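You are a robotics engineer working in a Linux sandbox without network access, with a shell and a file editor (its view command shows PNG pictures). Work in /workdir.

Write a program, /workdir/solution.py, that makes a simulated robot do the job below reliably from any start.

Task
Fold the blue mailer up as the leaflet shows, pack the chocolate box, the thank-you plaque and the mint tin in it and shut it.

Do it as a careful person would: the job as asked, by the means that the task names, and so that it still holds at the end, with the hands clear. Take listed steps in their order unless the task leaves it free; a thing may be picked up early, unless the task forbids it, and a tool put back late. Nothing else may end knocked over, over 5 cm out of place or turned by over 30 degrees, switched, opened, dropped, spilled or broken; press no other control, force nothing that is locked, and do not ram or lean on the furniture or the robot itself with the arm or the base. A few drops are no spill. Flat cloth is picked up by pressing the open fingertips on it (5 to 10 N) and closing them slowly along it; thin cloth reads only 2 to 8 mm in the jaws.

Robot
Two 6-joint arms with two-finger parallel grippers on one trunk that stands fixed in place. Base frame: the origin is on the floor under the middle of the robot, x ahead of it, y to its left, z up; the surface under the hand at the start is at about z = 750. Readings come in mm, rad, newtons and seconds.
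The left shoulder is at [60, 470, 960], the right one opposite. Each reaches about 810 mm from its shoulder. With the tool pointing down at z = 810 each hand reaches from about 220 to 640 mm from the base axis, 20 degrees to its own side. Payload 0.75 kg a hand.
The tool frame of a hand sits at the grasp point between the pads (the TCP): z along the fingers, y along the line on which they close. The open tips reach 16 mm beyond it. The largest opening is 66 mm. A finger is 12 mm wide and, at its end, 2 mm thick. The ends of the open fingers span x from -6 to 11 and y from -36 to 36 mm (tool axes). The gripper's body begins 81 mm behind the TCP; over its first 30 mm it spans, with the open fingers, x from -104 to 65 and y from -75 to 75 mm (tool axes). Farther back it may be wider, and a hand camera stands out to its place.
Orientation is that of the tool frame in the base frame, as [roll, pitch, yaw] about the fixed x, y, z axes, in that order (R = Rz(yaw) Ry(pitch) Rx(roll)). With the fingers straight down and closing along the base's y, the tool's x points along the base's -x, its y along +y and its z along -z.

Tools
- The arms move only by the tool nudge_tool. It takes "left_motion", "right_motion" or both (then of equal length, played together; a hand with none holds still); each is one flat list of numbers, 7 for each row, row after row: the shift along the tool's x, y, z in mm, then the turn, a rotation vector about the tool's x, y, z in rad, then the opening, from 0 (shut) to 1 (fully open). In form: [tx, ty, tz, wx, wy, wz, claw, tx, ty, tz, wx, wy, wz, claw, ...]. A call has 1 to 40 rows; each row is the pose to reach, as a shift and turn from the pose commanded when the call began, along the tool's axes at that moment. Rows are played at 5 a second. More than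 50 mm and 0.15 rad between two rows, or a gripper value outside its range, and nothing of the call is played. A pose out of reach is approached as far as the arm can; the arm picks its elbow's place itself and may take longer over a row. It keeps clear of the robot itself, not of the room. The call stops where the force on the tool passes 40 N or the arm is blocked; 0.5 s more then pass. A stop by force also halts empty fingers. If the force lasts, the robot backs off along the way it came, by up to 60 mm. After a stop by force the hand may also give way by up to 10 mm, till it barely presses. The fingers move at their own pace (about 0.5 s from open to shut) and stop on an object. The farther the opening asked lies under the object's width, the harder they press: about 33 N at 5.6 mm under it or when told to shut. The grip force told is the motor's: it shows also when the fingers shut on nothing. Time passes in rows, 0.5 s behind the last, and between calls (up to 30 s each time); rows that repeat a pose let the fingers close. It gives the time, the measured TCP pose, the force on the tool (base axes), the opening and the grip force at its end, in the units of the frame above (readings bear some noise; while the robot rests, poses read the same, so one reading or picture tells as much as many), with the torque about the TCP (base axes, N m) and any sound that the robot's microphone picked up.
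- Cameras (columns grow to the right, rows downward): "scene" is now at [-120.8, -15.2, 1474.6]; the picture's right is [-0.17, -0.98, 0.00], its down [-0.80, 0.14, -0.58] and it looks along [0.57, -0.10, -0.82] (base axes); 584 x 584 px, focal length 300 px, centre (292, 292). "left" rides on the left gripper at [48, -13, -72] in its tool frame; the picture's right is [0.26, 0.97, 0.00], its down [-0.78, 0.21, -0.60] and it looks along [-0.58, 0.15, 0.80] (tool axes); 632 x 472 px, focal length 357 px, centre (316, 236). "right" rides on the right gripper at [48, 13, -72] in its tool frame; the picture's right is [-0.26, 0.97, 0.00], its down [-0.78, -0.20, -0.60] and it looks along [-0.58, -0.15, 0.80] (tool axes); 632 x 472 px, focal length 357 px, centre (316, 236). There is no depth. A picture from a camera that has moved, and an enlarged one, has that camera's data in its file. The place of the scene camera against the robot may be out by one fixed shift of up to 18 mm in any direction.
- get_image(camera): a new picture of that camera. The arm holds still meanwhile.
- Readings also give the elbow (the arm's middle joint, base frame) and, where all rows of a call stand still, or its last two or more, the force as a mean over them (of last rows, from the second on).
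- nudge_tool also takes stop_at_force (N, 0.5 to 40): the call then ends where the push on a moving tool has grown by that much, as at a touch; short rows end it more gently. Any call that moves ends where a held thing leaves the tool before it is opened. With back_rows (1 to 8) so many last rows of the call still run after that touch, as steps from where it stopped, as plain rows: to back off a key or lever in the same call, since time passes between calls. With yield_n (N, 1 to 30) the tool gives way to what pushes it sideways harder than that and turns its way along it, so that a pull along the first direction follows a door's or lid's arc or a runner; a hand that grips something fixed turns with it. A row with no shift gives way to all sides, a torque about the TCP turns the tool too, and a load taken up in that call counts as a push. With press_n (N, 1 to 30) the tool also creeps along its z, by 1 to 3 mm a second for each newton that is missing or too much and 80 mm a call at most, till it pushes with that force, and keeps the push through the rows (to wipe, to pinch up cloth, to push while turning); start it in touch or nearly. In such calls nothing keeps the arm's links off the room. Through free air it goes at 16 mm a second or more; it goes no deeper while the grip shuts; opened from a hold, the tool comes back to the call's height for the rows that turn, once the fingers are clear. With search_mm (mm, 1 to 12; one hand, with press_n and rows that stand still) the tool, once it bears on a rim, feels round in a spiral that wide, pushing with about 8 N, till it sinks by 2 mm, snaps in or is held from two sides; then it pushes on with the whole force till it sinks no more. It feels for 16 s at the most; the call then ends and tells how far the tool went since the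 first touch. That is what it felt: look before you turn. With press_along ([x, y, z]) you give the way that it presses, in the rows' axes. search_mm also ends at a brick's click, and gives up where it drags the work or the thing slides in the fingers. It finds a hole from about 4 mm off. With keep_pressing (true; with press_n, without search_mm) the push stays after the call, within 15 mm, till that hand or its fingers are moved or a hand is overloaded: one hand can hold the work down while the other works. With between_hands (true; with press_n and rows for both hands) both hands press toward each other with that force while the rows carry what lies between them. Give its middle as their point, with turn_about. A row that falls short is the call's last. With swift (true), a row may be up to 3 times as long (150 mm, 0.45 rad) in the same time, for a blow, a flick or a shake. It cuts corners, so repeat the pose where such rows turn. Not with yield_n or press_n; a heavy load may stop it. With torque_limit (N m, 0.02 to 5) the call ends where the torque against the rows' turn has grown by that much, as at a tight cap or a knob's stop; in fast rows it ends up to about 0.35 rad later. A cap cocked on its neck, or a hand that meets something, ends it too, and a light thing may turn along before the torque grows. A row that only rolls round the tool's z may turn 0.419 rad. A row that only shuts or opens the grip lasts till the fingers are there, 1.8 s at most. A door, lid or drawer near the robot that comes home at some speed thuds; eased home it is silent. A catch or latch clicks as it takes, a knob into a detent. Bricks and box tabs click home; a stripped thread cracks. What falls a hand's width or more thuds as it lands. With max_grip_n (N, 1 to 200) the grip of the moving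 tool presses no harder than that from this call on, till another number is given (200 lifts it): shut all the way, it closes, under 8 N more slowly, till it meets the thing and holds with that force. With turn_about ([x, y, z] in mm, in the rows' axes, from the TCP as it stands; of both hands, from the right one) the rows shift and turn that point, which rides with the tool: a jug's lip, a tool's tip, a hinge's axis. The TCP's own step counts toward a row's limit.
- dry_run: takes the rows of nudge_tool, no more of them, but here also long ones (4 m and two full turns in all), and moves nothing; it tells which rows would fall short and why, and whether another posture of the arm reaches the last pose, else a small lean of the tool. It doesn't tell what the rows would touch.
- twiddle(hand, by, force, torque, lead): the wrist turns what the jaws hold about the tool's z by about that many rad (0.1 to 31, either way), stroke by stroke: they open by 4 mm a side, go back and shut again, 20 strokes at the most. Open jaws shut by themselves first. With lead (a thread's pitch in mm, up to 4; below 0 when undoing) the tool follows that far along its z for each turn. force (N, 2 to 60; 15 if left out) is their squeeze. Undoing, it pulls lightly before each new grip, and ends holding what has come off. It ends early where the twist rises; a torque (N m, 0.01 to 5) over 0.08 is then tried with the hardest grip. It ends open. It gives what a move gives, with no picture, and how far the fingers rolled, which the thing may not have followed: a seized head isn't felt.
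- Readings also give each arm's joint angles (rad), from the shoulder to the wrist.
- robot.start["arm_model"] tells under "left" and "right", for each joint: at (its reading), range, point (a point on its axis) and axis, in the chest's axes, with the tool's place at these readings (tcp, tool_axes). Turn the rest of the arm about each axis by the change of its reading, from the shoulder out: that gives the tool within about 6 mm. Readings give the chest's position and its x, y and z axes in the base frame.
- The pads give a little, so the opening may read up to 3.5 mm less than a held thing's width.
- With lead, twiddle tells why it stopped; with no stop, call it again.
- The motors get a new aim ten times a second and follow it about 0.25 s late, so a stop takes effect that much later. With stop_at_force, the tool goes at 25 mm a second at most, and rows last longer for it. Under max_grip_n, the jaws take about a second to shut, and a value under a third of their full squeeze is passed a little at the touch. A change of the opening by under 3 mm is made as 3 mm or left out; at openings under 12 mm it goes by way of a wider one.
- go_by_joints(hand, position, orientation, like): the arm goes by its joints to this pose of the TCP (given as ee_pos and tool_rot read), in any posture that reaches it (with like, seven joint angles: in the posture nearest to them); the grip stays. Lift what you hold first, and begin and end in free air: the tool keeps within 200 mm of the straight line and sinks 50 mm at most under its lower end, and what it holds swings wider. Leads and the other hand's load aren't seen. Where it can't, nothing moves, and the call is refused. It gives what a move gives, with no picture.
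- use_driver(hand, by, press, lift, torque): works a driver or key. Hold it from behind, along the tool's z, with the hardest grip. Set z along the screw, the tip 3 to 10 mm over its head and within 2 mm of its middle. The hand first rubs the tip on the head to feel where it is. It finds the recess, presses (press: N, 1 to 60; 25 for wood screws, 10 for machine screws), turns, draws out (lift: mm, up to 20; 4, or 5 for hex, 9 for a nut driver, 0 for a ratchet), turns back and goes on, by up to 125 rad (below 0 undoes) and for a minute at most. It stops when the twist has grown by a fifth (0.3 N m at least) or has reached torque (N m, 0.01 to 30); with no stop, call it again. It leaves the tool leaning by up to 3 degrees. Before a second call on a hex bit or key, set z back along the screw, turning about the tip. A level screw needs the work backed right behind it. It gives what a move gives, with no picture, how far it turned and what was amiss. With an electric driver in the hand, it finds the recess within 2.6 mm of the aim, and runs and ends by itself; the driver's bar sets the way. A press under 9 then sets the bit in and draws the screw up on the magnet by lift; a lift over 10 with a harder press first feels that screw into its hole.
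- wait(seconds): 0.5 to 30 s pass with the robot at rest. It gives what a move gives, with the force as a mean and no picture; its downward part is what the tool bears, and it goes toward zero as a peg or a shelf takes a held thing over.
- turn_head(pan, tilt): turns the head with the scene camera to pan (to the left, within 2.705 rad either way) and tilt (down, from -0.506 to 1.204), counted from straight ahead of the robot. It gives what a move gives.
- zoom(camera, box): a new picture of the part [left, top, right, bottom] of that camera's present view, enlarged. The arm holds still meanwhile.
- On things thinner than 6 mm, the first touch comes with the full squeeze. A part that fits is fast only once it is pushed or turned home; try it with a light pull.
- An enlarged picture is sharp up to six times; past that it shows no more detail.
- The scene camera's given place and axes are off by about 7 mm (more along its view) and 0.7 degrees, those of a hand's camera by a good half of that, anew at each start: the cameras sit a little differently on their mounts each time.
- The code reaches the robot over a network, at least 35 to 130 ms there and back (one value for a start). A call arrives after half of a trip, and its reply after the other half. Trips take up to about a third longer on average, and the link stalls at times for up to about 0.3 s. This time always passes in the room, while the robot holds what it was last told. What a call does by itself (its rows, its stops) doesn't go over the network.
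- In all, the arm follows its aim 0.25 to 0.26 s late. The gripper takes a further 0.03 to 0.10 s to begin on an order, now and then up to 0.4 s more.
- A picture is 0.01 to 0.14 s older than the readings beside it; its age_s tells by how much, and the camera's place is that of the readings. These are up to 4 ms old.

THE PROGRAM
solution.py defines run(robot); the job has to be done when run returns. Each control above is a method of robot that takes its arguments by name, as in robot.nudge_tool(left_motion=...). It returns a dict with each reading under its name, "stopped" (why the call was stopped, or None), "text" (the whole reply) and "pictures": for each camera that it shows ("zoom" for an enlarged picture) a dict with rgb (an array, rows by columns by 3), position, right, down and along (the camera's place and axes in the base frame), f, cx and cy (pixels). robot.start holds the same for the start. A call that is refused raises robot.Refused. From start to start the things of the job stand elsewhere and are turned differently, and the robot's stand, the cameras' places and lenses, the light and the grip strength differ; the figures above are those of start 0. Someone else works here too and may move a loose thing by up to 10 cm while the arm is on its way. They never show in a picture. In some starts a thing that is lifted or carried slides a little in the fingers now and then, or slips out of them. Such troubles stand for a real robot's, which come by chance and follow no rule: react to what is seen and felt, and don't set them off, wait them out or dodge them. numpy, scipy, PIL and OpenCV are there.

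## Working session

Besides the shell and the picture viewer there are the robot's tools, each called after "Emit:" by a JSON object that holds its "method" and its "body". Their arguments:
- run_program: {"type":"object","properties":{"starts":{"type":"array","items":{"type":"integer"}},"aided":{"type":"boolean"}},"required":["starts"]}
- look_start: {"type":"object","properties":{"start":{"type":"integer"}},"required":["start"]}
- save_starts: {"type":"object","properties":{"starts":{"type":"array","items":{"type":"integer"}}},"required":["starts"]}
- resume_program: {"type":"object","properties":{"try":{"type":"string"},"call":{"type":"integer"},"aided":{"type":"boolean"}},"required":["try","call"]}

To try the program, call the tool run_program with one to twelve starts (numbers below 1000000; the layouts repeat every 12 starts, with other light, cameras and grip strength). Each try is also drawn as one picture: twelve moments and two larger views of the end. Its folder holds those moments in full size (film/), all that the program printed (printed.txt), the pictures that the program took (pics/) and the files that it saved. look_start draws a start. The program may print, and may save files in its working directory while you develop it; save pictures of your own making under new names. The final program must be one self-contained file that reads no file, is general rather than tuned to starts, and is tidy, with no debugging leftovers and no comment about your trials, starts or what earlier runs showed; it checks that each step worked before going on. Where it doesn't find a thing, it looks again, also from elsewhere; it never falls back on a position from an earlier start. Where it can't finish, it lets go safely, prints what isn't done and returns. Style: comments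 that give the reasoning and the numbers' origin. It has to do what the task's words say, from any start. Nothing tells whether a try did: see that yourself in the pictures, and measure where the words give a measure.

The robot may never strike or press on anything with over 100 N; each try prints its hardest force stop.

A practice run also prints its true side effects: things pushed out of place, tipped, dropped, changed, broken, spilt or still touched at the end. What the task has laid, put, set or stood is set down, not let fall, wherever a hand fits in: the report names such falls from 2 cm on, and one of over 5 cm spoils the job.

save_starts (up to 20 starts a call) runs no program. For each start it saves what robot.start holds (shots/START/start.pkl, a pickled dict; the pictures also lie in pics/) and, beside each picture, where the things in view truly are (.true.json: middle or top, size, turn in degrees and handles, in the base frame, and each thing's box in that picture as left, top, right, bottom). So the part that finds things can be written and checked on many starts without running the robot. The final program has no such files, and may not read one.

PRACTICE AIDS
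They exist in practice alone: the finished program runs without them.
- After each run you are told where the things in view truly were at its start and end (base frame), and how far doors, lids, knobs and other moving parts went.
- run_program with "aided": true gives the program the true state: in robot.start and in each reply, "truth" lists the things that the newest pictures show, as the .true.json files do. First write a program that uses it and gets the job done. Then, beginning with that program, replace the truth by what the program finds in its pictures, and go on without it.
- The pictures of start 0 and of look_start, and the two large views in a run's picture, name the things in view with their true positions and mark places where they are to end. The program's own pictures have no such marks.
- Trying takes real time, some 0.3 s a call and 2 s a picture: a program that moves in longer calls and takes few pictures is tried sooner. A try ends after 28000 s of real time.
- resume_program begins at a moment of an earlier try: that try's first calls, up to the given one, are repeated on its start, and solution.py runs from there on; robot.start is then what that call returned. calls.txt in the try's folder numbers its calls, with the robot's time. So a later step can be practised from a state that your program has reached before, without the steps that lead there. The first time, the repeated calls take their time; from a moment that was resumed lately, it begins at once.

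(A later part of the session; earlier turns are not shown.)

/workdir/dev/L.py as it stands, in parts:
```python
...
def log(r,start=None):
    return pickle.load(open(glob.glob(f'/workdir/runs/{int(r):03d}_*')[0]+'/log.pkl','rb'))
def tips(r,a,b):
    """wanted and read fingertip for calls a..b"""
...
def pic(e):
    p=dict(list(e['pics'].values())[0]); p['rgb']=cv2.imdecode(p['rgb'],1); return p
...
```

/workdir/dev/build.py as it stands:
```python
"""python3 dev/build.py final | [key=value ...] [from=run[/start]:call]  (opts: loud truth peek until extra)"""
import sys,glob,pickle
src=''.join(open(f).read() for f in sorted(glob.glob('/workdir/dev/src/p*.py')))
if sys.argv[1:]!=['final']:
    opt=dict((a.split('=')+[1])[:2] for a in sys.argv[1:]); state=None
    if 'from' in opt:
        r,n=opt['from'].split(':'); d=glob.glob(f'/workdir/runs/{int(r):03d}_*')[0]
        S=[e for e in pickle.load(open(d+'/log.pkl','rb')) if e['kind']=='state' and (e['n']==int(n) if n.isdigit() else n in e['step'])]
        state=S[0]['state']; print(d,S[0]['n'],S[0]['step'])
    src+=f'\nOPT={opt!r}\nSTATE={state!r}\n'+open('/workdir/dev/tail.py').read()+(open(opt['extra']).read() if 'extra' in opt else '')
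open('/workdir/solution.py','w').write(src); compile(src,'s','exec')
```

View /workdir/runs/069_start3/film.png

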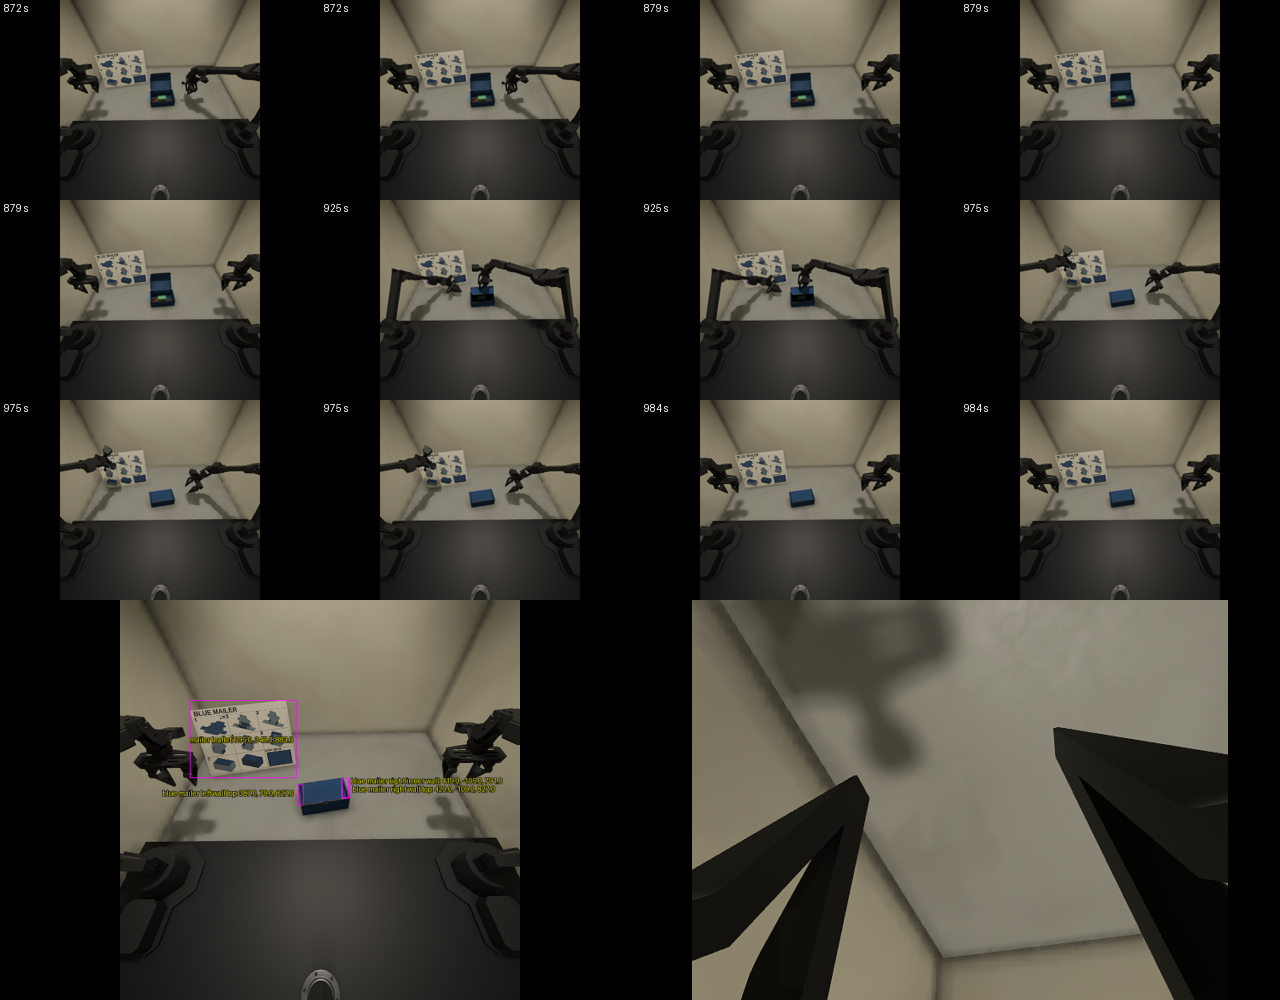

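```bash
cd /workdir && python3 - <<'E'
exec(open('dev/L.py').read())
L=log(69)
P=[e for e in L if e.get('pics')]
ims=[pic(e)['rgb'] for e in P[-2:]]
ims=[cv2.resize(i,(int(i.shape[1]*480/i.shape[0]),480)) for i in ims]
cv2.imwrite('/tmp/m.png',(255*(np.hstack(ims)[...,::-1]/255)**0.7).astype(np.uint8))
tips(69,411,430)
E
```

```text
411 l [134. 403. 160.] miss [-1.5  0.5 -3.7] [0.2 0.6 0. ] F [0. 0. 0.] w 0 0.0
413 l [-20. 200. 130.] miss [-1.2  1.4 -2.3] [ 0.5  0.3 -0.1] F [0. 0. 0.] w 0 0.0
414 l [ 80. 170.  60.] miss [-2.8  1.3 -5.1] [ 0.3  0.5 -0.3] F [0. 0. 0.] w 0 0.0
415 r [ -20. -200.  130.] miss [-1.  -2.  -1.4] [-0.1 -0.3  0.2] F [0. 0. 0.] w 10 10.1
418 r [-21.  30. 179.] miss [ 1.6 -0.8 -2.5] [-0.3 -0.3 -0.3] F [-0.  0. -1.] w 59 58.5
419 l [72. 34. 40.] miss [-3.1  0.2 -7.4] [ 0.5  0.4 -0.2] F [0. 0. 0.] w 0 0.0
420 l [60. 34. 40.] miss [ 2.   2.8 -2.6] [0.2 0.5 0.3] F [0. 0. 0.] w 0 0.0
421 r [-48.  30.  97.] miss [ 6.9 -5.3 -3.2] [-0.7 -1.2  1. ] F [ 2.  0. -5.] w 37 39.8
422 r [-14.  30.  80.] miss [-0.9 -1.3 -3.3] [-0.8 -0.   0.3] F [ 0.  0. -6.] w 20 19.5
423 l [ 85. 190. 110.] miss [-1.2  0.  -0.2] [ 0.2 -0.   0. ] F [0. 0. 0.] w 0 0.0
424 r [-25.  30.  80.] miss [ 2.3 -4.  -3.2] [-0.8 -0.6  0.5] F [ 0.  0. -7.] w 0 0.0
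425 l [ 85. 190. 110.] miss [-2.6  0.9  1.7] [0.1 0.  0. ] F [0. 0. 0.] w 0 0.0
425 r [-25.  30.  80.] miss [ 1.8 -4.9 -3. ] [-1.  -0.7  0.5] F [ 0.  0. -7.] w 0 0.0
426 r [  -0. -200.  190.] miss [1.9 0.2 2.7] [ 0.2 -0.5 -0.6] F [0. 0. 0.] w 0 0.0
427 r [ -20. -200.  130.] miss [ 1.5 -0.3  1.1] [ 0.2  0.2 -0.3] F [0. 0. 0.] w 0 0.0
428 r [ -20. -200.  130.] miss [-1.7 -0.9 -4.6] [-0.4  0.5  0.1] F [0. 0. 0.] w 66 65.5
429 l [ 85. 190. 110.] miss [-2.4  1.4  3.2] [ 0.2 -0.2  0. ] F [0. 0. 0.] w 0 0.0
429 r [ -20. -200.  130.] miss [-2.3 -0.8 -5.3] [-0.3  0.8  0. ] F [0. 0. 0.] w 66 65.5
```

View /tmp/m.png

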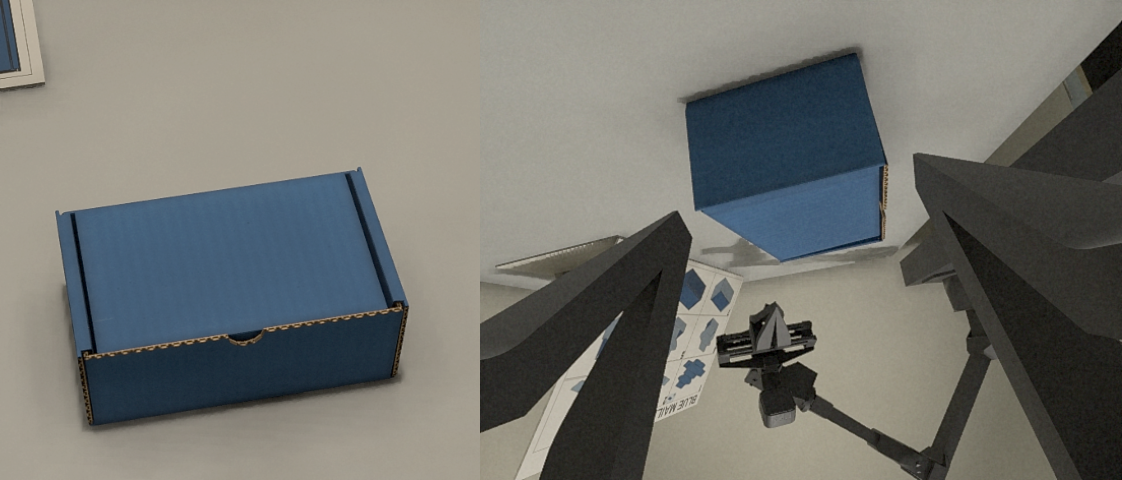

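```bash
cd /workdir && python3 dev/build.py
```

```text
(no output)
```

Emit:
{"method": "run_program", "body": {"starts": [0,1,4,5], "aided": true}}

```text
start 0: the program ran to its end; ended at 1363 s after 604 calls; force stops 0; side effects: none; picture: runs/070_start0/film.png
truly, at the start (base frame, mm): blue mailer middle [266.0, -38.0, 751.0], turned -91.0 degrees; chocolate box middle [468.0, 252.0, 758.0], turned -97.0 degrees; blue mailer inside top [270.0, -38.0, 753.0], turned -91.0 degrees; thank-you plaque middle [321.0, -409.0, 758.0], turned -100.0 degrees; mint tin middle [508.0, -266.0, 758.0], turned -116.0 degrees; blue mailer left back ear middle [360.0, 81.0, 751.0], turned to 0.0 degrees (shut 90.0, open 0.0); blue mailer left outer wall middle [268.0, 98.0, 751.0], turned to -0.0 degrees (shut 90.0, open 0.0); blue mailer back wall middle [360.0, -39.0, 751.0], turned to -0.0 degrees (shut 90.0, open 0.0); blue mailer left lid wing middle [454.0, 75.0, 751.0], turned to 0.0 degrees (shut 90.0, open 0.0); blue mailer left wall top middle [268.0, 139.0, 751.0], turned to 0.0 degrees (shut 90.0, open 0.0); blue mailer right lid wing middle [451.0, -155.0, 751.0], turned to 0.0 degrees (shut 90.0, open 0.0); blue mailer lid middle [453.0, -40.0, 751.0], turned to -0.0 degrees (shut 90.0, open 0.0); blue mailer right back ear middle [357.0, -159.0, 751.0], turned to 0.0 degrees (shut 90.0, open 0.0); blue mailer left inner wall middle [269.0, 179.0, 751.0], turned to 0.0 degrees (shut 90.0, open 0.0); blue mailer right inner wall middle [264.0, -255.0, 751.0], turned to 0.0 degrees (shut 90.0, open 0.0); blue mailer right wall top middle [264.0, -215.0, 751.0], turned to 0.0 degrees (shut 90.0, open 0.0)
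truly, at the end (base frame, mm): blue mailer middle [372.0, 74.0, 751.0], turned -62.0 degrees; chocolate box middle [332.0, 86.0, 761.0], turned -61.0 degrees; blue mailer inside top [375.0, 76.0, 753.0], turned -62.0 degrees; thank-you plaque middle [329.0, 92.0, 778.0], turned -62.0 degrees; mint tin middle [335.0, 96.0, 794.0], turned -61.0 degrees; blue mailer left wall top middle [327.0, 159.0, 827.0], turned to 84.1 degrees (shut 90.0, open 0.0); blue mailer left lid wing middle [327.0, 150.0, 839.0], turned to 89.0 degrees (shut 90.0, open 0.0); blue mailer left back ear middle [354.0, 173.0, 787.0], turned to 89.5 degrees (shut 90.0, open 0.0); blue mailer left outer wall middle [325.0, 161.0, 789.0], turned to 89.7 degrees (shut 90.0, open 0.0); blue mailer left inner wall middle [329.0, 155.0, 790.0], turned to 95.4 degrees (shut 90.0, open 0.0); blue mailer left front ear middle [299.0, 144.0, 788.0], turned to 89.5 degrees (shut 90.0, open 0.0); blue mailer lid middle [383.0, 81.0, 861.0], turned to 49.8 degrees (shut 90.0, open 0.0); blue mailer tuck flap middle [319.0, 47.0, 880.0], turned to 67.4 degrees (shut 90.0, open 0.0); blue mailer back wall middle [421.0, 101.0, 789.0], turned to 90.8 degrees (shut 90.0, open 0.0); blue mailer front wall middle [322.0, 48.0, 789.0], turned to 90.0 degrees (shut 90.0, open 0.0); mailer leaflet middle [720.0, 376.0, 883.0], turned -78.0 degrees
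truly, parts that move: blue mailer left back ear turns from 90 (shut) to 0 (open) degrees: 0 at the start, -31.8 to 172 on the way, 89.5 at the end; blue mailer left outer wall turns from 90 (shut) to 0 (open) degrees: -0 at the start, -0 to 90.3 on the way, 89.7 at the end; blue mailer back wall turns from 90 (shut) to 0 (open) degrees: -0 at the start, -0.1 to 156 on the way, 90.8 at the end; blue mailer left lid wing turns from 90 (shut) to 0 (open) degrees: 0 at the start, -6.5 to 172 on the way, 89 at the end; blue mailer left wall top turns from 90 (shut) to 0 (open) degrees: 0 at the start, -1.4 to 94.7 on the way, 84.1 at the end; blue mailer right lid wing turns from 90 (shut) to 0 (open) degrees: 0 at the start, -0.9 to 172 on the way, 97.5 at the end; blue mailer lid turns from 90 (shut) to 0 (open) degrees: -0 at the start, -53.2 to 76.9 on the way, 49.8 at the end; blue mailer right back ear turns from 90 (shut) to 0 (open) degrees: 0 at the start, -60.8 to 172 on the way, 89.5 at the end
shut the lid: the mailer does not follow the fingers
shut the lid: the mailer does not follow the fingers
shut the lid: the mailer does not follow the fingers
Not done: shut the lid.

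start 1: the program ran to its end; ended at 572 s after 264 calls; force stops 0; side effects: none; picture: runs/070_start1/film.png
truly, at the start (base frame, mm): blue mailer middle [282.0, 7.0, 751.0], turned -85.0 degrees; chocolate box middle [434.0, 357.0, 758.0], turned -63.0 degrees; blue mailer inside top [286.0, 7.0, 753.0], turned -85.0 degrees; thank-you plaque middle [306.0, -408.0, 758.0], turned -112.0 degrees; mint tin middle [441.0, -239.0, 758.0], turned -85.0 degrees; blue mailer left back ear middle [364.0, 135.0, 751.0], turned to 0.0 degrees (shut 90.0, open 0.0); blue mailer back wall middle [376.0, 15.0, 751.0], turned to -0.0 degrees (shut 90.0, open 0.0); blue mailer left outer wall middle [270.0, 143.0, 751.0], turned to -0.0 degrees (shut 90.0, open 0.0); blue mailer left lid wing middle [457.0, 138.0, 751.0], turned to 0.0 degrees (shut 90.0, open 0.0); blue mailer left wall top middle [267.0, 183.0, 751.0], turned to 0.0 degrees (shut 90.0, open 0.0); blue mailer lid middle [468.0, 23.0, 751.0], turned to -0.0 degrees (shut 90.0, open 0.0); blue mailer left inner wall middle [263.0, 223.0, 751.0], turned to 0.0 degrees (shut 90.0, open 0.0); blue mailer front wall middle [189.0, -1.0, 751.0], turned to -0.0 degrees (shut 90.0, open 0.0); blue mailer right back ear middle [385.0, -105.0, 751.0], turned to 0.0 degrees (shut 90.0, open 0.0); blue mailer right outer wall middle [294.0, -128.0, 751.0], turned to -0.0 degrees (shut 90.0, open 0.0); blue mailer right wall top middle [297.0, -169.0, 751.0], turned to 0.0 degrees (shut 90.0, open 0.0)
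truly, at the end (base frame, mm): blue mailer middle [382.0, 150.0, 751.0], turned 148.0 degrees; chocolate box middle [433.0, 477.0, 758.0], turned -90.0 degrees; blue mailer inside top [379.0, 147.0, 753.0], turned 148.0 degrees; thank-you plaque middle [311.0, -475.0, 758.0], turned -91.0 degrees; mint tin middle [441.0, -475.0, 758.0], turned -90.0 degrees; blue mailer right front ear middle [329.0, 293.0, 752.0], turned to 0.9 degrees (shut 90.0, open 0.0); blue mailer right inner wall middle [198.0, 266.0, 752.0], turned to -0.0 degrees (shut 90.0, open 0.0); blue mailer right lid wing middle [241.0, 143.0, 875.0], turned to 2.7 degrees (shut 90.0, open 0.0); blue mailer right wall top middle [232.0, 244.0, 752.0], turned to -0.0 degrees (shut 90.0, open 0.0); blue mailer right outer wall middle [266.0, 223.0, 752.0], turned to 0.0 degrees (shut 90.0, open 0.0); blue mailer front wall middle [431.0, 229.0, 752.0], turned to 0.3 degrees (shut 90.0, open 0.0); blue mailer right back ear middle [246.0, 151.0, 788.0], turned to -36.3 degrees (shut 90.0, open 0.0); blue mailer lid middle [338.0, 81.0, 875.0], turned to -28.5 degrees (shut 90.0, open 0.0); blue mailer tuck flap middle [316.0, 46.0, 953.0], turned to 0.1 degrees (shut 90.0, open 0.0); blue mailer back wall middle [352.0, 103.0, 789.0], turned to 90.4 degrees (shut 90.0, open 0.0); blue mailer left front ear middle [533.0, 164.0, 752.0], turned to 1.2 degrees (shut 90.0, open 0.0)
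truly, parts that move: blue mailer left back ear turns from 90 (shut) to 0 (open) degrees: 0 at the start, -78.8 to 0.2 on the way, -44.5 at the end; blue mailer back wall turns from 90 (shut) to 0 (open) degrees: -0 at the start, -0.1 to 161.8 on the way, 90.4 at the end; blue mailer left outer wall turns from 90 (shut) to 0 (open) degrees: -0 at the start, -0 to 1.7 on the way, 0 at the end; blue mailer left lid wing turns from 90 (shut) to 0 (open) degrees: 0 at the start, 0 to 0.3 on the way, 0.2 at the end; blue mailer left wall top turns from 90 (shut) to 0 (open) degrees: 0 at the start, 0 to 0.2 on the way, 0.1 at the end; blue mailer lid turns from 90 (shut) to 0 (open) degrees: -0 at the start, -60.5 to 3 on the way, -28.5 at the end; blue mailer left inner wall turns from 90 (shut) to 0 (open) degrees: 0 at the start, 0 to 0.2 on the way, 0.1 at the end; blue mailer front wall turns from 90 (shut) to 0 (open) degrees: -0 at the start, -0 to 1.3 on the way, 0.3 at the end
stand up the front wall: the mailer cannot be made out
stand up the front wall: the mailer cannot be made out
stand up the front wall: the mailer cannot be made out
stand up the front wall: the mailer cannot be made out
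Not done: stand up the front wall, fold in the left front ear, fold in the left back ear, fold in the right front ear, fold in the right back ear, raise the right side, roll in the right side, click the right side home, raise the left side, roll in the left side, click the left side home, fold in the tuck flap, fold in the left wing, fold in the right wing, pack the chocolate box, pack the thank-you plaque, pack the mint tin, lower the lid, shut the lid.

start 4: the program ran to its end; ended at 881 s after 419 calls; force stops 1, the hardest at 47 N; side effects: none; picture: runs/070_start4/film.png
truly, at the start (base frame, mm): blue mailer middle [285.0, -3.0, 751.0], turned -96.0 degrees; chocolate box middle [355.0, 380.0, 758.0], turned -74.0 degrees; blue mailer inside top [289.0, -4.0, 753.0], turned -96.0 degrees; thank-you plaque middle [409.0, -255.0, 758.0], turned -53.0 degrees; mint tin middle [530.0, -236.0, 758.0], turned -52.0 degrees; blue mailer left outer wall middle [299.0, 132.0, 751.0], turned to -0.0 degrees (shut 90.0, open 0.0); blue mailer left wall top middle [303.0, 173.0, 751.0], turned to 0.0 degrees (shut 90.0, open 0.0); blue mailer left back ear middle [389.0, 107.0, 751.0], turned to 0.0 degrees (shut 90.0, open 0.0); blue mailer right back ear middle [364.0, -133.0, 751.0], turned to 0.0 degrees (shut 90.0, open 0.0); blue mailer left inner wall middle [307.0, 213.0, 751.0], turned to 0.0 degrees (shut 90.0, open 0.0); blue mailer right lid wing middle [458.0, -137.0, 751.0], turned to 0.0 degrees (shut 90.0, open 0.0); blue mailer left front ear middle [205.0, 126.0, 751.0], turned to -0.0 degrees (shut 90.0, open 0.0); blue mailer right wall top middle [266.0, -179.0, 751.0], turned to 0.0 degrees (shut 90.0, open 0.0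); blue mailer right outer wall middle [271.0, -139.0, 751.0], turned to -0.0 degrees (shut 90.0, open 0.0); blue mailer right inner wall middle [262.0, -219.0, 751.0], turned to 0.0 degrees (shut 90.0, open 0.0); blue mailer back wall middle [378.0, -13.0, 751.0], turned to -0.0 degrees (shut 90.0, open 0.0)
truly, at the end (base frame, mm): blue mailer middle [391.0, -35.0, 751.0], turned -96.0 degrees; chocolate box middle [358.0, 478.0, 758.0], turned -90.0 degrees; blue mailer inside top [395.0, -36.0, 753.0], turned -96.0 degrees; thank-you plaque middle [409.0, -474.0, 758.0], turned -90.0 degrees; mint tin middle [519.0, -476.0, 758.0], turned -90.0 degrees; blue mailer right lid wing middle [449.0, -156.0, 879.0], turned to -0.3 degrees (shut 90.0, open 0.0); blue mailer right wall top middle [382.0, -130.0, 827.0], turned to 81.9 degrees (shut 90.0, open 0.0); blue mailer right outer wall middle [381.0, -133.0, 789.0], turned to 89.7 degrees (shut 90.0, open 0.0); blue mailer right front ear middle [351.0, -127.0, 788.0], turned to 89.5 degrees (shut 90.0, open 0.0); blue mailer right inner wall middle [382.0, -126.0, 791.0], turned to 97.5 degrees (shut 90.0, open 0.0); blue mailer right back ear middle [413.0, -133.0, 788.0], turned to 89.5 degrees (shut 90.0, open 0.0); blue mailer tuck flap middle [448.0, -41.0, 958.0], turned to 57.0 degrees (shut 90.0, open 0.0); blue mailer left wall top middle [401.0, 60.0, 827.0], turned to 84.1 degrees (shut 90.0, open 0.0); blue mailer left lid wing middle [442.0, 48.0, 886.0], turned to 89.1 degrees (shut 90.0, open 0.0); blue mailer left front ear middle [370.0, 63.0, 788.0], turned to 89.5 degrees (shut 90.0, open 0.0); blue mailer lid middle [460.0, -42.0, 880.0], turned to -12.2 degrees (shut 90.0, open 0.0)
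truly, parts that move: blue mailer left outer wall turns from 90 (shut) to 0 (open) degrees: -0 at the start, -0 to 90.4 on the way, 89.7 at the end; blue mailer left wall top turns from 90 (shut) to 0 (open) degrees: 0 at the start, -1.6 to 91.2 on the way, 84.1 at the end; blue mailer left back ear turns from 90 (shut) to 0 (open) degrees: 0 at the start, -19.6 to 172 on the way, 89.5 at the end; blue mailer right back ear turns from 90 (shut) to 0 (open) degrees: 0 at the start, -42.2 to 172 on the way, 89.5 at the end; blue mailer left inner wall turns from 90 (shut) to 0 (open) degrees: 0 at the start, -0.1 to 109.9 on the way, 95.3 at the end; blue mailer right lid wing turns from 90 (shut) to 0 (open) degrees: 0 at the start, -17.9 to 38.5 on the way, -0.3 at the end; blue mailer left front ear turns from 90 (shut) to 0 (open) degrees: -0 at the start, -43.9 to 172 on the way, 89.5 at the end; blue mailer right wall top turns from 90 (shut) to 0 (open) degrees: 0 at the start, -0.8 to 84.1 on the way, 81.9 at the end
fold in the right wing: stopped in row 3 (left hand): the force on the tool passed its limit at 47 N (the readings are from after the stop); the commanded pose is now the measured one
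fold in the right wing: the mailer was moved meanwhile
fold in the right wing: the mailer was moved meanwhile
fold in the right wing: the mailer was moved meanwhile
Not done: fold in the right wing, pack the chocolate box, pack the thank-you plaque, pack the mint tin, lower the lid, shut the lid.

start 5: the program ran to its end; ended at 1016 s after 482 calls; force stops 0; side effects: none; picture: runs/070_start5/film.png
truly, at the start (base frame, mm): blue mailer middle [310.0, -41.0, 751.0], turned -110.0 degrees; chocolate box middle [347.0, 346.0, 758.0], turned -98.0 degrees; blue mailer inside top [313.0, -43.0, 753.0], turned -110.0 degrees; thank-you plaque middle [312.0, -378.0, 758.0], turned -63.0 degrees; mint tin middle [443.0, -311.0, 758.0], turned -105.0 degrees; blue mailer left outer wall middle [356.0, 86.0, 751.0], turned to -0.0 degrees (shut 90.0, open 0.0); blue mailer left wall top middle [370.0, 125.0, 751.0], turned to 0.0 degrees (shut 90.0, open 0.0); blue mailer left front ear middle [264.0, 103.0, 751.0], turned to -0.0 degrees (shut 90.0, open 0.0); blue mailer right back ear middle [355.0, -186.0, 751.0], turned to 0.0 degrees (shut 90.0, open 0.0); blue mailer left inner wall middle [384.0, 163.0, 751.0], turned to 0.0 degrees (shut 90.0, open 0.0); blue mailer right lid wing middle [445.0, -213.0, 751.0], turned to 0.0 degrees (shut 90.0, open 0.0); blue mailer left back ear middle [438.0, 40.0, 751.0], turned to 0.0 degrees (shut 90.0, open 0.0); blue mailer right inner wall middle [235.0, -245.0, 751.0], turned to 0.0 degrees (shut 90.0, open 0.0); blue mailer right wall top middle [249.0, -208.0, 751.0], turned to 0.0 degrees (shut 90.0, open 0.0); blue mailer right outer wall middle [263.0, -169.0, 751.0], turned to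 -0.0 degrees (shut 90.0, open 0.0); blue mailer front wall middle [221.0, -9.0, 751.0], turned to -0.0 degrees (shut 90.0, open 0.0)
truly, at the end (base frame, mm): blue mailer middle [386.0, -10.0, 751.0], turned -84.0 degrees; blue mailer inside top [390.0, -10.0, 753.0], turned -84.0 degrees; thank-you plaque middle [391.0, -4.0, 778.0], turned -84.0 degrees; blue mailer right wall top middle [396.0, -105.0, 827.0], turned to 87.6 degrees (shut 90.0, open 0.0); blue mailer right front ear middle [364.0, -108.0, 788.0], turned to 89.5 degrees (shut 90.0, open 0.0); blue mailer right outer wall middle [396.0, -108.0, 789.0], turned to 89.6 degrees (shut 90.0, open 0.0); blue mailer left wall top middle [376.0, 85.0, 827.0], turned to 89.5 degrees (shut 90.0, open 0.0); blue mailer right inner wall middle [395.0, -101.0, 790.0], turned to 91.9 degrees (shut 90.0, open 0.0); blue mailer right lid wing middle [396.0, -93.0, 797.0], turned to 98.4 degrees (shut 90.0, open 0.0); blue mailer right back ear middle [426.0, -102.0, 787.0], turned to 89.5 degrees (shut 90.0, open 0.0); blue mailer left outer wall middle [376.0, 88.0, 789.0], turned to 89.6 degrees (shut 90.0, open 0.0); blue mailer left front ear middle [345.0, 81.0, 788.0], turned to 89.5 degrees (shut 90.0, open 0.0); blue mailer left inner wall middle [377.0, 81.0, 790.0], turned to 89.9 degrees (shut 90.0, open 0.0); blue mailer left lid wing middle [379.0, 77.0, 796.0], turned to 89.6 degrees (shut 90.0, open 0.0); blue mailer left back ear middle [407.0, 88.0, 787.0], turned to 89.5 degrees (shut 90.0, open 0.0)
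truly, parts that move: blue mailer left outer wall turns from 90 (shut) to 0 (open) degrees: -0 at the start, -0 to 90.3 on the way, 89.6 at the end; blue mailer left wall top turns from 90 (shut) to 0 (open) degrees: 0 at the start, -1.5 to 99.2 on the way, 89.5 at the end; blue mailer left front ear turns from 90 (shut) to 0 (open) degrees: -0 at the start, -24.9 to 172 on the way, 89.5 at the end; blue mailer right back ear turns from 90 (shut) to 0 (open) degrees: 0 at the start, -77.2 to 172 on the way, 89.5 at the end; blue mailer left inner wall turns from 90 (shut) to 0 (open) degrees: 0 at the start, 0 to 109.7 on the way, 89.9 at the end; blue mailer right lid wing turns from 90 (shut) to 0 (open) degrees: 0 at the start, -4 to 172 on the way, 98.4 at the end; blue mailer left back ear turns from 90 (shut) to 0 (open) degrees: 0 at the start, -77.2 to 172 on the way, 89.5 at the end; blue mailer right inner wall turns from 90 (shut) to 0 (open) degrees: 0 at the start, 0 to 108.4 on the way, 91.9 at the end
The mailer is folded, packed and shut.
```

```bash
cd /workdir; cat runs/070_start0/dev.txt | cut -c1-170
```

```text
0 CALIBRATE t=0
8   at [278.1 -32.   -0.8] err [11.8  6.   0.2] 4 looks
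8   cal {'scene': 1.0} [0. 0. 0. 0. 0. 0.] [0. 0. 0. 0. 0. 0.] [-10.6  11.6  -0. ]
9   at [255.7 -26.4  -1. ] err [ 0.1 -0.  -0. ] 
33   at [255.7 -26.5  -1. ] err [ 0.  -0.1  0. ] 
57   at [255.7 -26.5  -1. ] err [-0.  -0.1  0. ] 
57   cal {'scene': 0.88, 'left': 0.74, 'right': 0.69} [ 0.   0.1  0.2  1.4  1.8 -1.7] [-0.2 -0.2 -0.1  1.7 -0.1 -0.7] [-1.8  4.1  0.6]
57 MOVE THE CHOCOLATE BOX OUT OF THE WAY t=141
75 MOVE THE THANK-YOU PLAQUE OUT OF THE WAY t=170
77   find chocolate box [460. 474.  89.] err [ 0.8 -4.6 -0.5]
94 MOVE THE MINT TIN OUT OF THE WAY t=190
96   find chocolate box [460. 474.  89.] err [ 0.8 -4.6 -0.5]
113 LIFT THE RIGHT WING t=216
114   at [264.7 -34.1  -0.3] err [ 0.2 -0.2  0. ] 
123   at [380.8 -21.9   0.8] err [-1.3 -0.8 -0.5] 2 looks
137   at [381.3 -22.6   2.2] err [-1.1 -0.9 -0.4] rw=21/20 
137 STAND UP THE BACK WALL t=263
150   at [386.7 -22.9   4.7] err [-0.4 -1.  -0.3] bw=85 lid=-29 lbe=-28/-32 rbe=-32/-32 
150 STAND UP THE FRONT WALL t=299
163   at [403.  -25.5   8.7] err [-1.1 -0.9 -0. ] fw=87 lid=-27 lfe=-15/-15 rfe=-14/-15 
163 FOLD IN THE LEFT FRONT EAR t=344
164   at [402.9 -25.4   8.7] err [-1.2 -0.8  0. ] 
171   at [381.8 -21.7  -0.7] err [-0.6 -0.6 -0.3] 
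175   at [381.9 -21.9  -0.7] err [-0.6 -1.  -0.3] 
179   at [381.9 -21.8  -0.7] err [-0.6 -0.8 -0.3] 
189   at [382.2 -21.3  -0.6] err [-0.7 -0.5 -0.1] lid=-25/-28 lfe=95/93 
189 FOLD IN THE LEFT BACK EAR t=393
195   at [381.6 -20.4   0.2] err [-0.9 -0.6 -0.2] lid=-25 lbe=117/93 
195 FOLD IN THE RIGHT FRONT EAR t=406
197   at [381.5 -20.6   0.2] err [-0.5 -0.8 -0.4] 
203   at [381.5 -20.7   0.2] err [-0.9 -1.  -0.3] 
208   at [381.7 -20.4   0.2] err [-0.6 -0.6 -0.4] 
218   at [381.7 -20.5   0.1] err [-1.  -0.4 -0.2] lid=-27/-30 rfe=95/93 
218 FOLD IN THE RIGHT BACK EAR t=451
224   at [381.5 -21.1  -0.1] err [-1.  -0.6 -0.5] lid=-27 rbe=115/93 
224 RAISE THE RIGHT SIDE t=465
229   at [381.6 -21.1  -0.1] err [-0.9 -0.7 -0.5] 
248   at [382.6 -21.3  -0. ] err [-0.9 -0.6 -0.5] lid=-26 row=48/47 rwt=50/49 riw=20/22 
248 ROLL IN THE RIGHT SIDE t=512
250     stopped in row 4 (right hand): the held thing left the tool; the comma
260   at [382.6 -23.2  -0.7] err [-0.9 -0.3 -0.3] lid=-26 row=89/90 rwt=90/78 riw=88/102 
260 CLICK THE RIGHT SIDE HOME t=544
262     heard: click, click 
266   at [382.5 -23.2  -0.7] err [-0.9 -0.5 -0.2] lid=-25/-30 row=89 rwt=90/89 riw=71/91 
266 RAISE THE LEFT SIDE t=555
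268   at [382.6 -23.5  -0.6] err [-0.8 -0.8 -0.2] 
272   at [382.7 -23.7  -0.6] err [-0.8 -1.  -0.2] 
279   at [382.7 -23.6  -0.6] err [-0.8 -0.9 -0.2] 
296   at [383.9 -24.6  -1.2] err [-0.8 -0.6  0. ] lid=-35/-38 low=48/46 lwt=50/52 liw=21/20 
296 ROLL IN THE LEFT SIDE t=611
298     stopped in row 4 (left hand): the held thing left the tool; the comman
308   at [382.3 -23.4   0. ] err [-0.4 -0.9 -0.3] lid=-34/-37 low=89 lwt=90/80 liw=75/100 
308 CLICK THE LEFT SIDE HOME t=642
310     heard: click, click 
314   at [382.2 -23.4   0. ] err [-1.1 -0.9 -0.2] lid=-34/-37 low=89 lwt=90/90 liw=67/90 
314 FOLD IN THE TUCK FLAP t=652
323   at [382.3 -23.5   0.1] err [-0.9 -1.  -0.1] lid=-36/-38 tf=63 
323 FOLD IN THE LEFT WING t=680
330   at [382.3 -27.9  -0.2] err [-1.2 -5.4 -0.6] lid=-42/-43 lw=97 
330 FOLD IN THE RIGHT WING t=697
332   at [382.7 -24.2   1. ] err [-1.4 -0.5 -0.4] 
338   at [382.8 -24.    0.9] err [-1.2 -0.3 -0.5] 
343   at [382.7 -21.3  -0.1] err [-0.8 -0.1 -0.4] 
354   at [382.6 -17.1   0.3] err [-1.2  4.5 -0.2] lid=-35/-41 rw=114 
354 PACK THE CHOCOLATE BOX t=744
364   at [386.3 -14.6  -1. ] err [-1.1  5.1 -0.4] 
366   find chocolate box [460. 474.  89.] err [ 0.8 -4.6 -0.5]
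369   find chocolate box [459. 474.  90.] err [ 0.1 -5.  -0.1]
375   at [386.3 -14.4  -1.1] err [-1.3  5.4 -0.5] 
381 PACK THE THANK-YOU PLAQUE t=801
382   at [388.  -13.9  -1.8] err [-1.1  5.8 -0.2] 
393   at [388.  -13.9  -1.8] err [-1.2  5.8 -0.2] 
399 PACK THE MINT TIN t=830
400   at [389.1 -13.3  -1.6] err [-1.3  5.8 -0.2] 
402   find mint tin [ 508. -475.   90.] err [-3.8  0.8 -0.6]
405   find mint tin [ 507. -475.   90.] err [-4.1  0.6 -0.9]
411   at [389.1 -13.2  -1.7] err [-1.4  5.7 -0.2] 
417 LOWER THE LID t=860
418   at [389.1 -13.3  -1.7] err [-1.3  5.8 -0.2] 
426   at [393.3 -17.8   0.9] err [-1.   3.1 -0.4] lid=-27/-25 
426 LOWER THE LID t=882
427   at [393.4 -17.7   0.9] err [-0.9  3.2 -0.4] 
435   at [404.1 -26.5   6.9] err [-1.1 -1.3 -0.6] lid=-21/-18 
435 LOWER THE LID t=902
436   at [404.1 -26.4   6.9] err [-1.1 -1.3 -0.6] 
442   at [386.  -18.2  -0.6] err [-0.8  3.7 -0.1] 
451   at [389.  -18.8   0.8] err [-1.6  2.9  0.1] lid=-14/-12 
451 SHUT THE LID t=941
452   at [388.9 -18.7   0.8] err [-1.7  3.   0.2] 
472   at [399.2 -11.3   3.5] err [-0.5  1.2 -0.1] lid=76 tf=76 
474   side view 42 50 true riw=93 rwt=86 liw=91 row=90 rbe=90 lwt=88 rw=98 low=90 lbe=90 lw=89 lid=-12 tf=52 bw=89 lfe=90 fw=90 rfe=90
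474 SHUT THE LID t=1007
475   at [398.7 -11.1   3.5] err [-1.   1.5 -0.1] 
483   at [401.4  81.2  -7. ] err [-0.8 -0.6 -0.3] tf=53/66 2 looks
493   at [ 412.6 -105.6   18.4] err [-1.4 -1.2 -0.4] 2 looks
501   at [406.9  73.7  -1.3] err [-0.5  1.  -0. ] 2 looks
507   TROUBLE the mailer does not follow the fingers [('shut_lid', 1572), ('bring_home', 1188)]
516   at [461.  -40.6  15.8] err [-1.9 -0.5 -0.4] lid=33/37 tf=65/67 2 looks
518   side view 56 70 true riw=97 rwt=82 liw=92 row=90 rbe=90 lwt=87 rw=98 low=90 lbe=90 lw=98 lid=37 tf=67 bw=90 lfe=90 fw=90 rfe=90
518 SHUT THE LID t=1124
519   at [461.1 -40.6  15.8] err [-1.8 -0.6 -0.4] 
527   at [435.5  67.1   5.1] err [-1.  -1.9 -0.4] tf=65/58 2 looks
535   at [449.1 -85.9  26.3] err [-1.5 -0.8 -0.4] 2 looks
543   at [398.2  73.9   3.3] err [-0.5 -1.5 -0.3] lid=36/44 2 looks
549   TROUBLE the mailer does not follow the fingers [('shut_lid', 1572), ('bring_home', 1188)]
558   at [455.3  39.    3.7] err [-1.2 -1.6 -0.1] lid=36 tf=87 2 looks
560   side view 46 70 true riw=99 rwt=80 liw=93 row=90 rbe=90 lwt=86 rw=98 low=90 lbe=90 lw=98 lid=44 tf=58 bw=90 lfe=90 fw=90 rfe=90
560 SHUT THE LID t=1233
561   at [455.4  39.6   3.7] err [-1.1 -1.  -0.1] 
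569   at [422.  -61.9  33.9] err [-1.3 -1.2 -0.5] 2 looks
577   at [367.4  80.8  24.9] err [ 1.8 -5.3 -0.7] lid=48/39 2 looks
585   at [450.5 -76.6  35.2] err [-1.2 -1.4 -0.3] 2 looks
591   TROUBLE the mailer does not follow the fingers [('shut_lid', 1572), ('bring_home', 1188)]
600   at [368.   79.   28.3] err [-0.9 -0.5 -0.3] lid=49/50 tf=63/67 2 looks
602   side view 40 70 true riw=99 rwt=80 liw=95 row=90 rbe=90 lwt=84 rw=98 low=90 lbe=90 lw=89 lid=50 tf=67 bw=91 lfe=90 fw=90 rfe=90
```

```bash
cd /workdir && sed -n '/LIFT THE RIGHT/,$p' runs/070_start1/dev.txt | cut -c1-150 | head -14; echo; sed -n '/LIFT THE RIGHT/,$p' runs/070_start4/dev.txt | cut -c1-150 | grep -v "err \[[^]]*\] $"; echo;  sed -n '/LIFT THE RIGHT/,$p' runs/070_start5/dev.txt | cut -c1-150| grep -v "err \[[^]]*\] $"
```

```text
110 LIFT THE RIGHT WING t=216
111   at [280.8   5.4   5.1] err [ 0.  -0.1 -0. ] 
120   at [381.4 -15.7   1.5] err [-1.1 -0.   0.1] 2 looks
134   at [381.1 -15.5   2.2] err [-1.3 -0.1  0.1] rw=24/23 
134 STAND UP THE BACK WALL t=264
148     right hand out of reach, approached as far as the arm can row 1 (row 1: the arm can't take that pose from this posture; short by 0.0 mm and 0.
150   at [396.4 -10.7  -1. ] err [-0.9 -0.1  0. ] bw=101/103 lid=-33/-35 lbe=-46 rbe=-46/-45 
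150 STAND UP THE FRONT WALL t=302
156     right hand out of reach, approached as far as the arm can row 4 (row 4: the arm would meet the robot's body; short by 6.0 mm and 0.0 rad) 
157     right hand out of reach, approached as far as the arm can row 3 (row 3: the arm would meet the robot's body; short by 8.0 mm and 0.0 rad) 
159     right hand out of reach, approached as far as the arm can row 3 (row 3: the arm would meet the robot's body; short by 16.0 mm and 0.017 rad) 
161     right hand out of reach, approached as far as the arm can row 10 (row 10: the arm is stretched; short by 16.0 mm and 0.017 rad) 
178 SURVEY FAILED
178   TROUBLE the mailer cannot be made out [('survey', 1680), ('survey', 938)]

112 LIFT THE RIGHT WING t=211
122   at [379.5 -17.   -0.5] err [-0.8  0.1  0. ] 2 looks
135   at [380.6 -17.    0.4] err [-1. -0.  0.] rw=17/17 
135 STAND UP THE BACK WALL t=257
139     left hand out of reach, approached as far as the arm can row 3 (row 3: the arm would meet the robot's body; short by 10.0 mm and 0.017 rad) 
140     left hand out of reach, approached as far as the arm can row 1 (row 1: the arm would meet the robot's body; short by 5.0 mm and 0.017 rad) 
141     left hand out of reach, approached as far as the arm can row 1 (row 1: the arm would meet the robot's body; short by 4.0 mm and 0.017 rad) 
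142     left hand out of reach, approached as far as the arm can row 1 (row 1: the arm would meet the robot's body; short by 4.0 mm and 0.017 rad) 
154   at [382.5 -18.3   0.3] err [-0.1 -0.3 -0.1] bw=82/84 lid=-23 lbe=-19/-20 rbe=-20/-20 
154 STAND UP THE FRONT WALL t=298
170   at [391.7 -17.2   2.2] err [-1.3 -0.1 -0.1] fw=4 lid=-22 lfe=2/1 rfe=1 
170 STAND UP THE FRONT WALL t=346
186   at [403.2 -17.4   4.5] err [-1.1  0.   0.1] fw=89 lid=-21 lfe=-22/-22 rfe=-21/-22 
186 FOLD IN THE LEFT FRONT EAR t=387
212   at [386.  -19.3  -0.1] err [-0.8 -0.4 -0.2] lid=-20/-23 lfe=102/95 
212 FOLD IN THE LEFT BACK EAR t=438
218   at [385.1 -17.9   1. ] err [-1.1 -0.4 -0.2] lid=-20 lbe=98/93 
218 FOLD IN THE RIGHT FRONT EAR t=452
241   at [385.1 -18.2   0.9] err [-1.3  0.1 -0.2] lid=-23/-26 rfe=97/95 
241 FOLD IN THE RIGHT BACK EAR t=498
247   at [384.3 -19.    0.2] err [-1.2  0.  -0.1] lid=-21 rbe=98/94 
247 RAISE THE RIGHT SIDE t=513
271   at [385.7 -18.8   0.8] err [-1.1  0.1 -0.2] lid=-19 row=48/48 rwt=48/47 riw=20/22 
271 ROLL IN THE RIGHT SIDE t=559
273     stopped in row 4 (right hand): the held thing left the tool; the comma
283   at [386.7 -21.4   0.7] err [-0.9  0.5 -0.4] lid=-18 row=89/90 rwt=91/69 riw=84/110 
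283 CLICK THE RIGHT SIDE HOME t=591
289   at [386.8 -21.3   0.7] err [-0.8  0.4 -0.3] lid=-17/-25 row=89 rwt=93/69 riw=71/109 
289 CLICK THE RIGHT SIDE HOME t=602
302     heard: click, click 
305   at [384.  -22.8  -0.6] err [-0.9  0.4 -0.4] lid=-18/-26 row=89 rwt=93/83 riw=55/96 
305 RAISE THE LEFT SIDE t=635
335   at [386.3 -22.8  -1.7] err [-0.9 -0.3  0.1] lid=-28/-31 low=47/46 lwt=49/50 liw=21/20 
335 ROLL IN THE LEFT SIDE t=690
337     stopped in row 4 (left hand): the held thing left the tool; the comman
341     heard: click, click 
345   at [384.1 -20.5  -0.4] err [-1.1 -0.4  0.2] lid=-28 low=89/90 lwt=90/80 liw=75/99 
345 CLICK THE LEFT SIDE HOME t=716
351   at [384.2 -20.4  -0.5] err [-1.2 -0.2  0.2] lid=-29/-32 low=89 lwt=90/90 liw=66/89 
351 FOLD IN THE TUCK FLAP t=727
360   at [384.3 -20.5  -0.5] err [-1.1 -0.6  0.2] lid=-26/-31 tf=62 
360 FOLD IN THE LEFT WING t=755
367   at [384.1 -20.1  -0.5] err [-1.3 -0.1  0.2] lid=-30/-35 lw=100 
367 FOLD IN THE RIGHT WING t=772
378     stopped in row 3 (left hand): the force on the tool passed its limit a
378   TROUBLE stopped in row 3 (left hand): the force on the tool passed its limit at 47 N (the readings [('fold_wing', 1437), ('hold_down', 1115)]
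380   at [388.6 -14.1  -3.3] err [-1.4  0.  -0.2] lid=-9 rw=3/-0 
380 FOLD IN THE RIGHT WING t=796
385   TROUBLE the mailer was moved meanwhile [('fold_wing', 1437), ('hold_down', 1112)]
387   at [393.6 -20.5  -6.8] err [-1.   0.3 -0.1] lid=-9 rw=3/-0 
387 FOLD IN THE RIGHT WING t=804
399   TROUBLE the mailer was moved meanwhile [('fold_wing', 1437), ('hold_down', 1112)]
402   at [391.9 -27.1  -5.7] err [-1.1  1.3  0. ] lid=-12 rw=5/-0 
402 FOLD IN THE RIGHT WING t=840
414   TROUBLE the mailer was moved meanwhile [('fold_wing', 1437), ('hold_down', 1112)]
417   at [391.3 -34.9  -5.7] err [-0.7  1.6  0. ] lid=-11 rw=7/-0 

113 LIFT THE RIGHT WING t=206
123   at [383.2 -17.   -1.8] err [-0.4  0.1  0.4] 2 looks
137   at [384.6 -17.9  -0.9] err [-0.5  0.2  0.4] rw=20/19 
137 STAND UP THE BACK WALL t=255
156   at [386.3 -13.1   1. ] err [ 0.2 -0.4  0. ] bw=88/90 lid=-32 lbe=-43/-43 rbe=-45/-43 
156 STAND UP THE FRONT WALL t=296
169   at [412.5 -19.1   9.8] err [-0.7 -0.1 -0. ] fw=86 lid=-30 lfe=-10/-10 rfe=-10/-10 
169 FOLD IN THE LEFT FRONT EAR t=342
196   at [382.6 -20.4  -0.1] err [-0.4 -0.3  0.2] lid=-30/-32 lfe=103/95 
196 FOLD IN THE LEFT BACK EAR t=395
202   at [381.7 -19.    0.8] err [-0.5 -0.1  0.2] lid=-32 lbe=97/93 
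202 FOLD IN THE RIGHT FRONT EAR t=408
225   at [382.  -19.2   0.7] err [-0.3 -0.1 -0. ] lid=-32/-35 rfe=96/95 
225 FOLD IN THE RIGHT BACK EAR t=454
231   at [382.1 -19.5   0.7] err [-0.6 -0.2 -0. ] lid=-31 rbe=98/93 
231 RAISE THE RIGHT SIDE t=468
255   at [383.7 -19.2   1.2] err [-0.5 -0.1 -0.2] lid=-31 row=48/47 rwt=50/51 riw=20/20 
255 ROLL IN THE RIGHT SIDE t=515
257     stopped in row 4 (right hand): the held thing left the tool; the comma
260     heard: click, click 
263   at [383.8 -19.7   0.9] err [-0.3  0.4  0. ] lid=-30/-34 row=89 rwt=89/80 riw=73/99 
263 CLICK THE RIGHT SIDE HOME t=537
269   at [383.7 -19.7   0.8] err [-0.3  0.4  0. ] lid=-30/-34 row=89 rwt=90/89 riw=61/90 
269 RAISE THE LEFT SIDE t=548
299   at [385.2 -21.2  -0. ] err [-0.7 -0.5  0.1] lid=-38/-41 low=47/46 lwt=51/53 liw=22/20 
299 ROLL IN THE LEFT SIDE t=604
301     stopped in row 4 (left hand): the held thing left the tool; the comman
305     stopped in row 6 (left hand): the held thing left the tool; the comman
312   at [382.8 -19.    1.6] err [-0.4 -0.4  0.1] lid=-36 low=89 lwt=90/80 liw=75/100 
312 CLICK THE LEFT SIDE HOME t=636
314     heard: click, click 
318   at [382.7 -19.1   1.6] err [-0.5 -0.2  0. ] lid=-36/-39 low=89 lwt=90/90 liw=65/89 
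318 FOLD IN THE TUCK FLAP t=648
327   at [382.7 -19.6   1.9] err [-0.5 -0.5  0.2] lid=-34/-38 tf=62 
327 FOLD IN THE LEFT WING t=675
334   at [382.1 -19.6   2.1] err [-0.8 -0.7  0.3] lid=-37/-42 lw=120 
334 FOLD IN THE RIGHT WING t=693
358   at [382.2 -18.3   2.2] err [-0.6  1.  -0.4] lid=-39/-43 rw=98 
358 PACK THE CHOCOLATE BOX t=740
385 PACK THE THANK-YOU PLAQUE t=796
403 PACK THE MINT TIN t=825
406   find mint tin [ 441. -471.   90.] err [-0.7  3.1  0.2]
409   find mint tin [ 441. -471.   89.] err [-0.9  3.  -0.2]
421 LOWER THE LID t=853
430   at [389.2 -18.3   3.8] err [-0.4  0.9  0.1] lid=-25/-17 tf=65/49 
430 LOWER THE LID t=875
431   at [389.2 -18.1   3.8] err [-0.4  1.1  0.1] lid=-26/-17 tf=66/49 
439   at [405.5 -25.6  11.5] err [ 0.7 -5.3 -0.2] lid=-21/-14 tf=66/54 
439 LOWER THE LID t=896
440   at [405.6 -25.7  11.6] err [ 0.7 -5.5 -0.1] tf=66/54 
446   at [386.7 -14.3  -0.8] err [-0.4  2.3 -0.2] tf=66/54 
455   at [386.6 -16.5  -0.6] err [-0.5  0.1 -0.1] lid=-1/-3 
455 SHUT THE LID t=934
476   at [388.5 -10.8   5.4] err [-0.1  1.4 -0.1] lid=74 tf=75 
478   side view 2 90 true riw=92 rwt=88 rbe=90 rw=98 row=90 liw=90 lwt=90 lfe=90 low=90 bw=91 rfe=90 lbe=90 lw=90 lid=-3 fw=90 tf=63
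```

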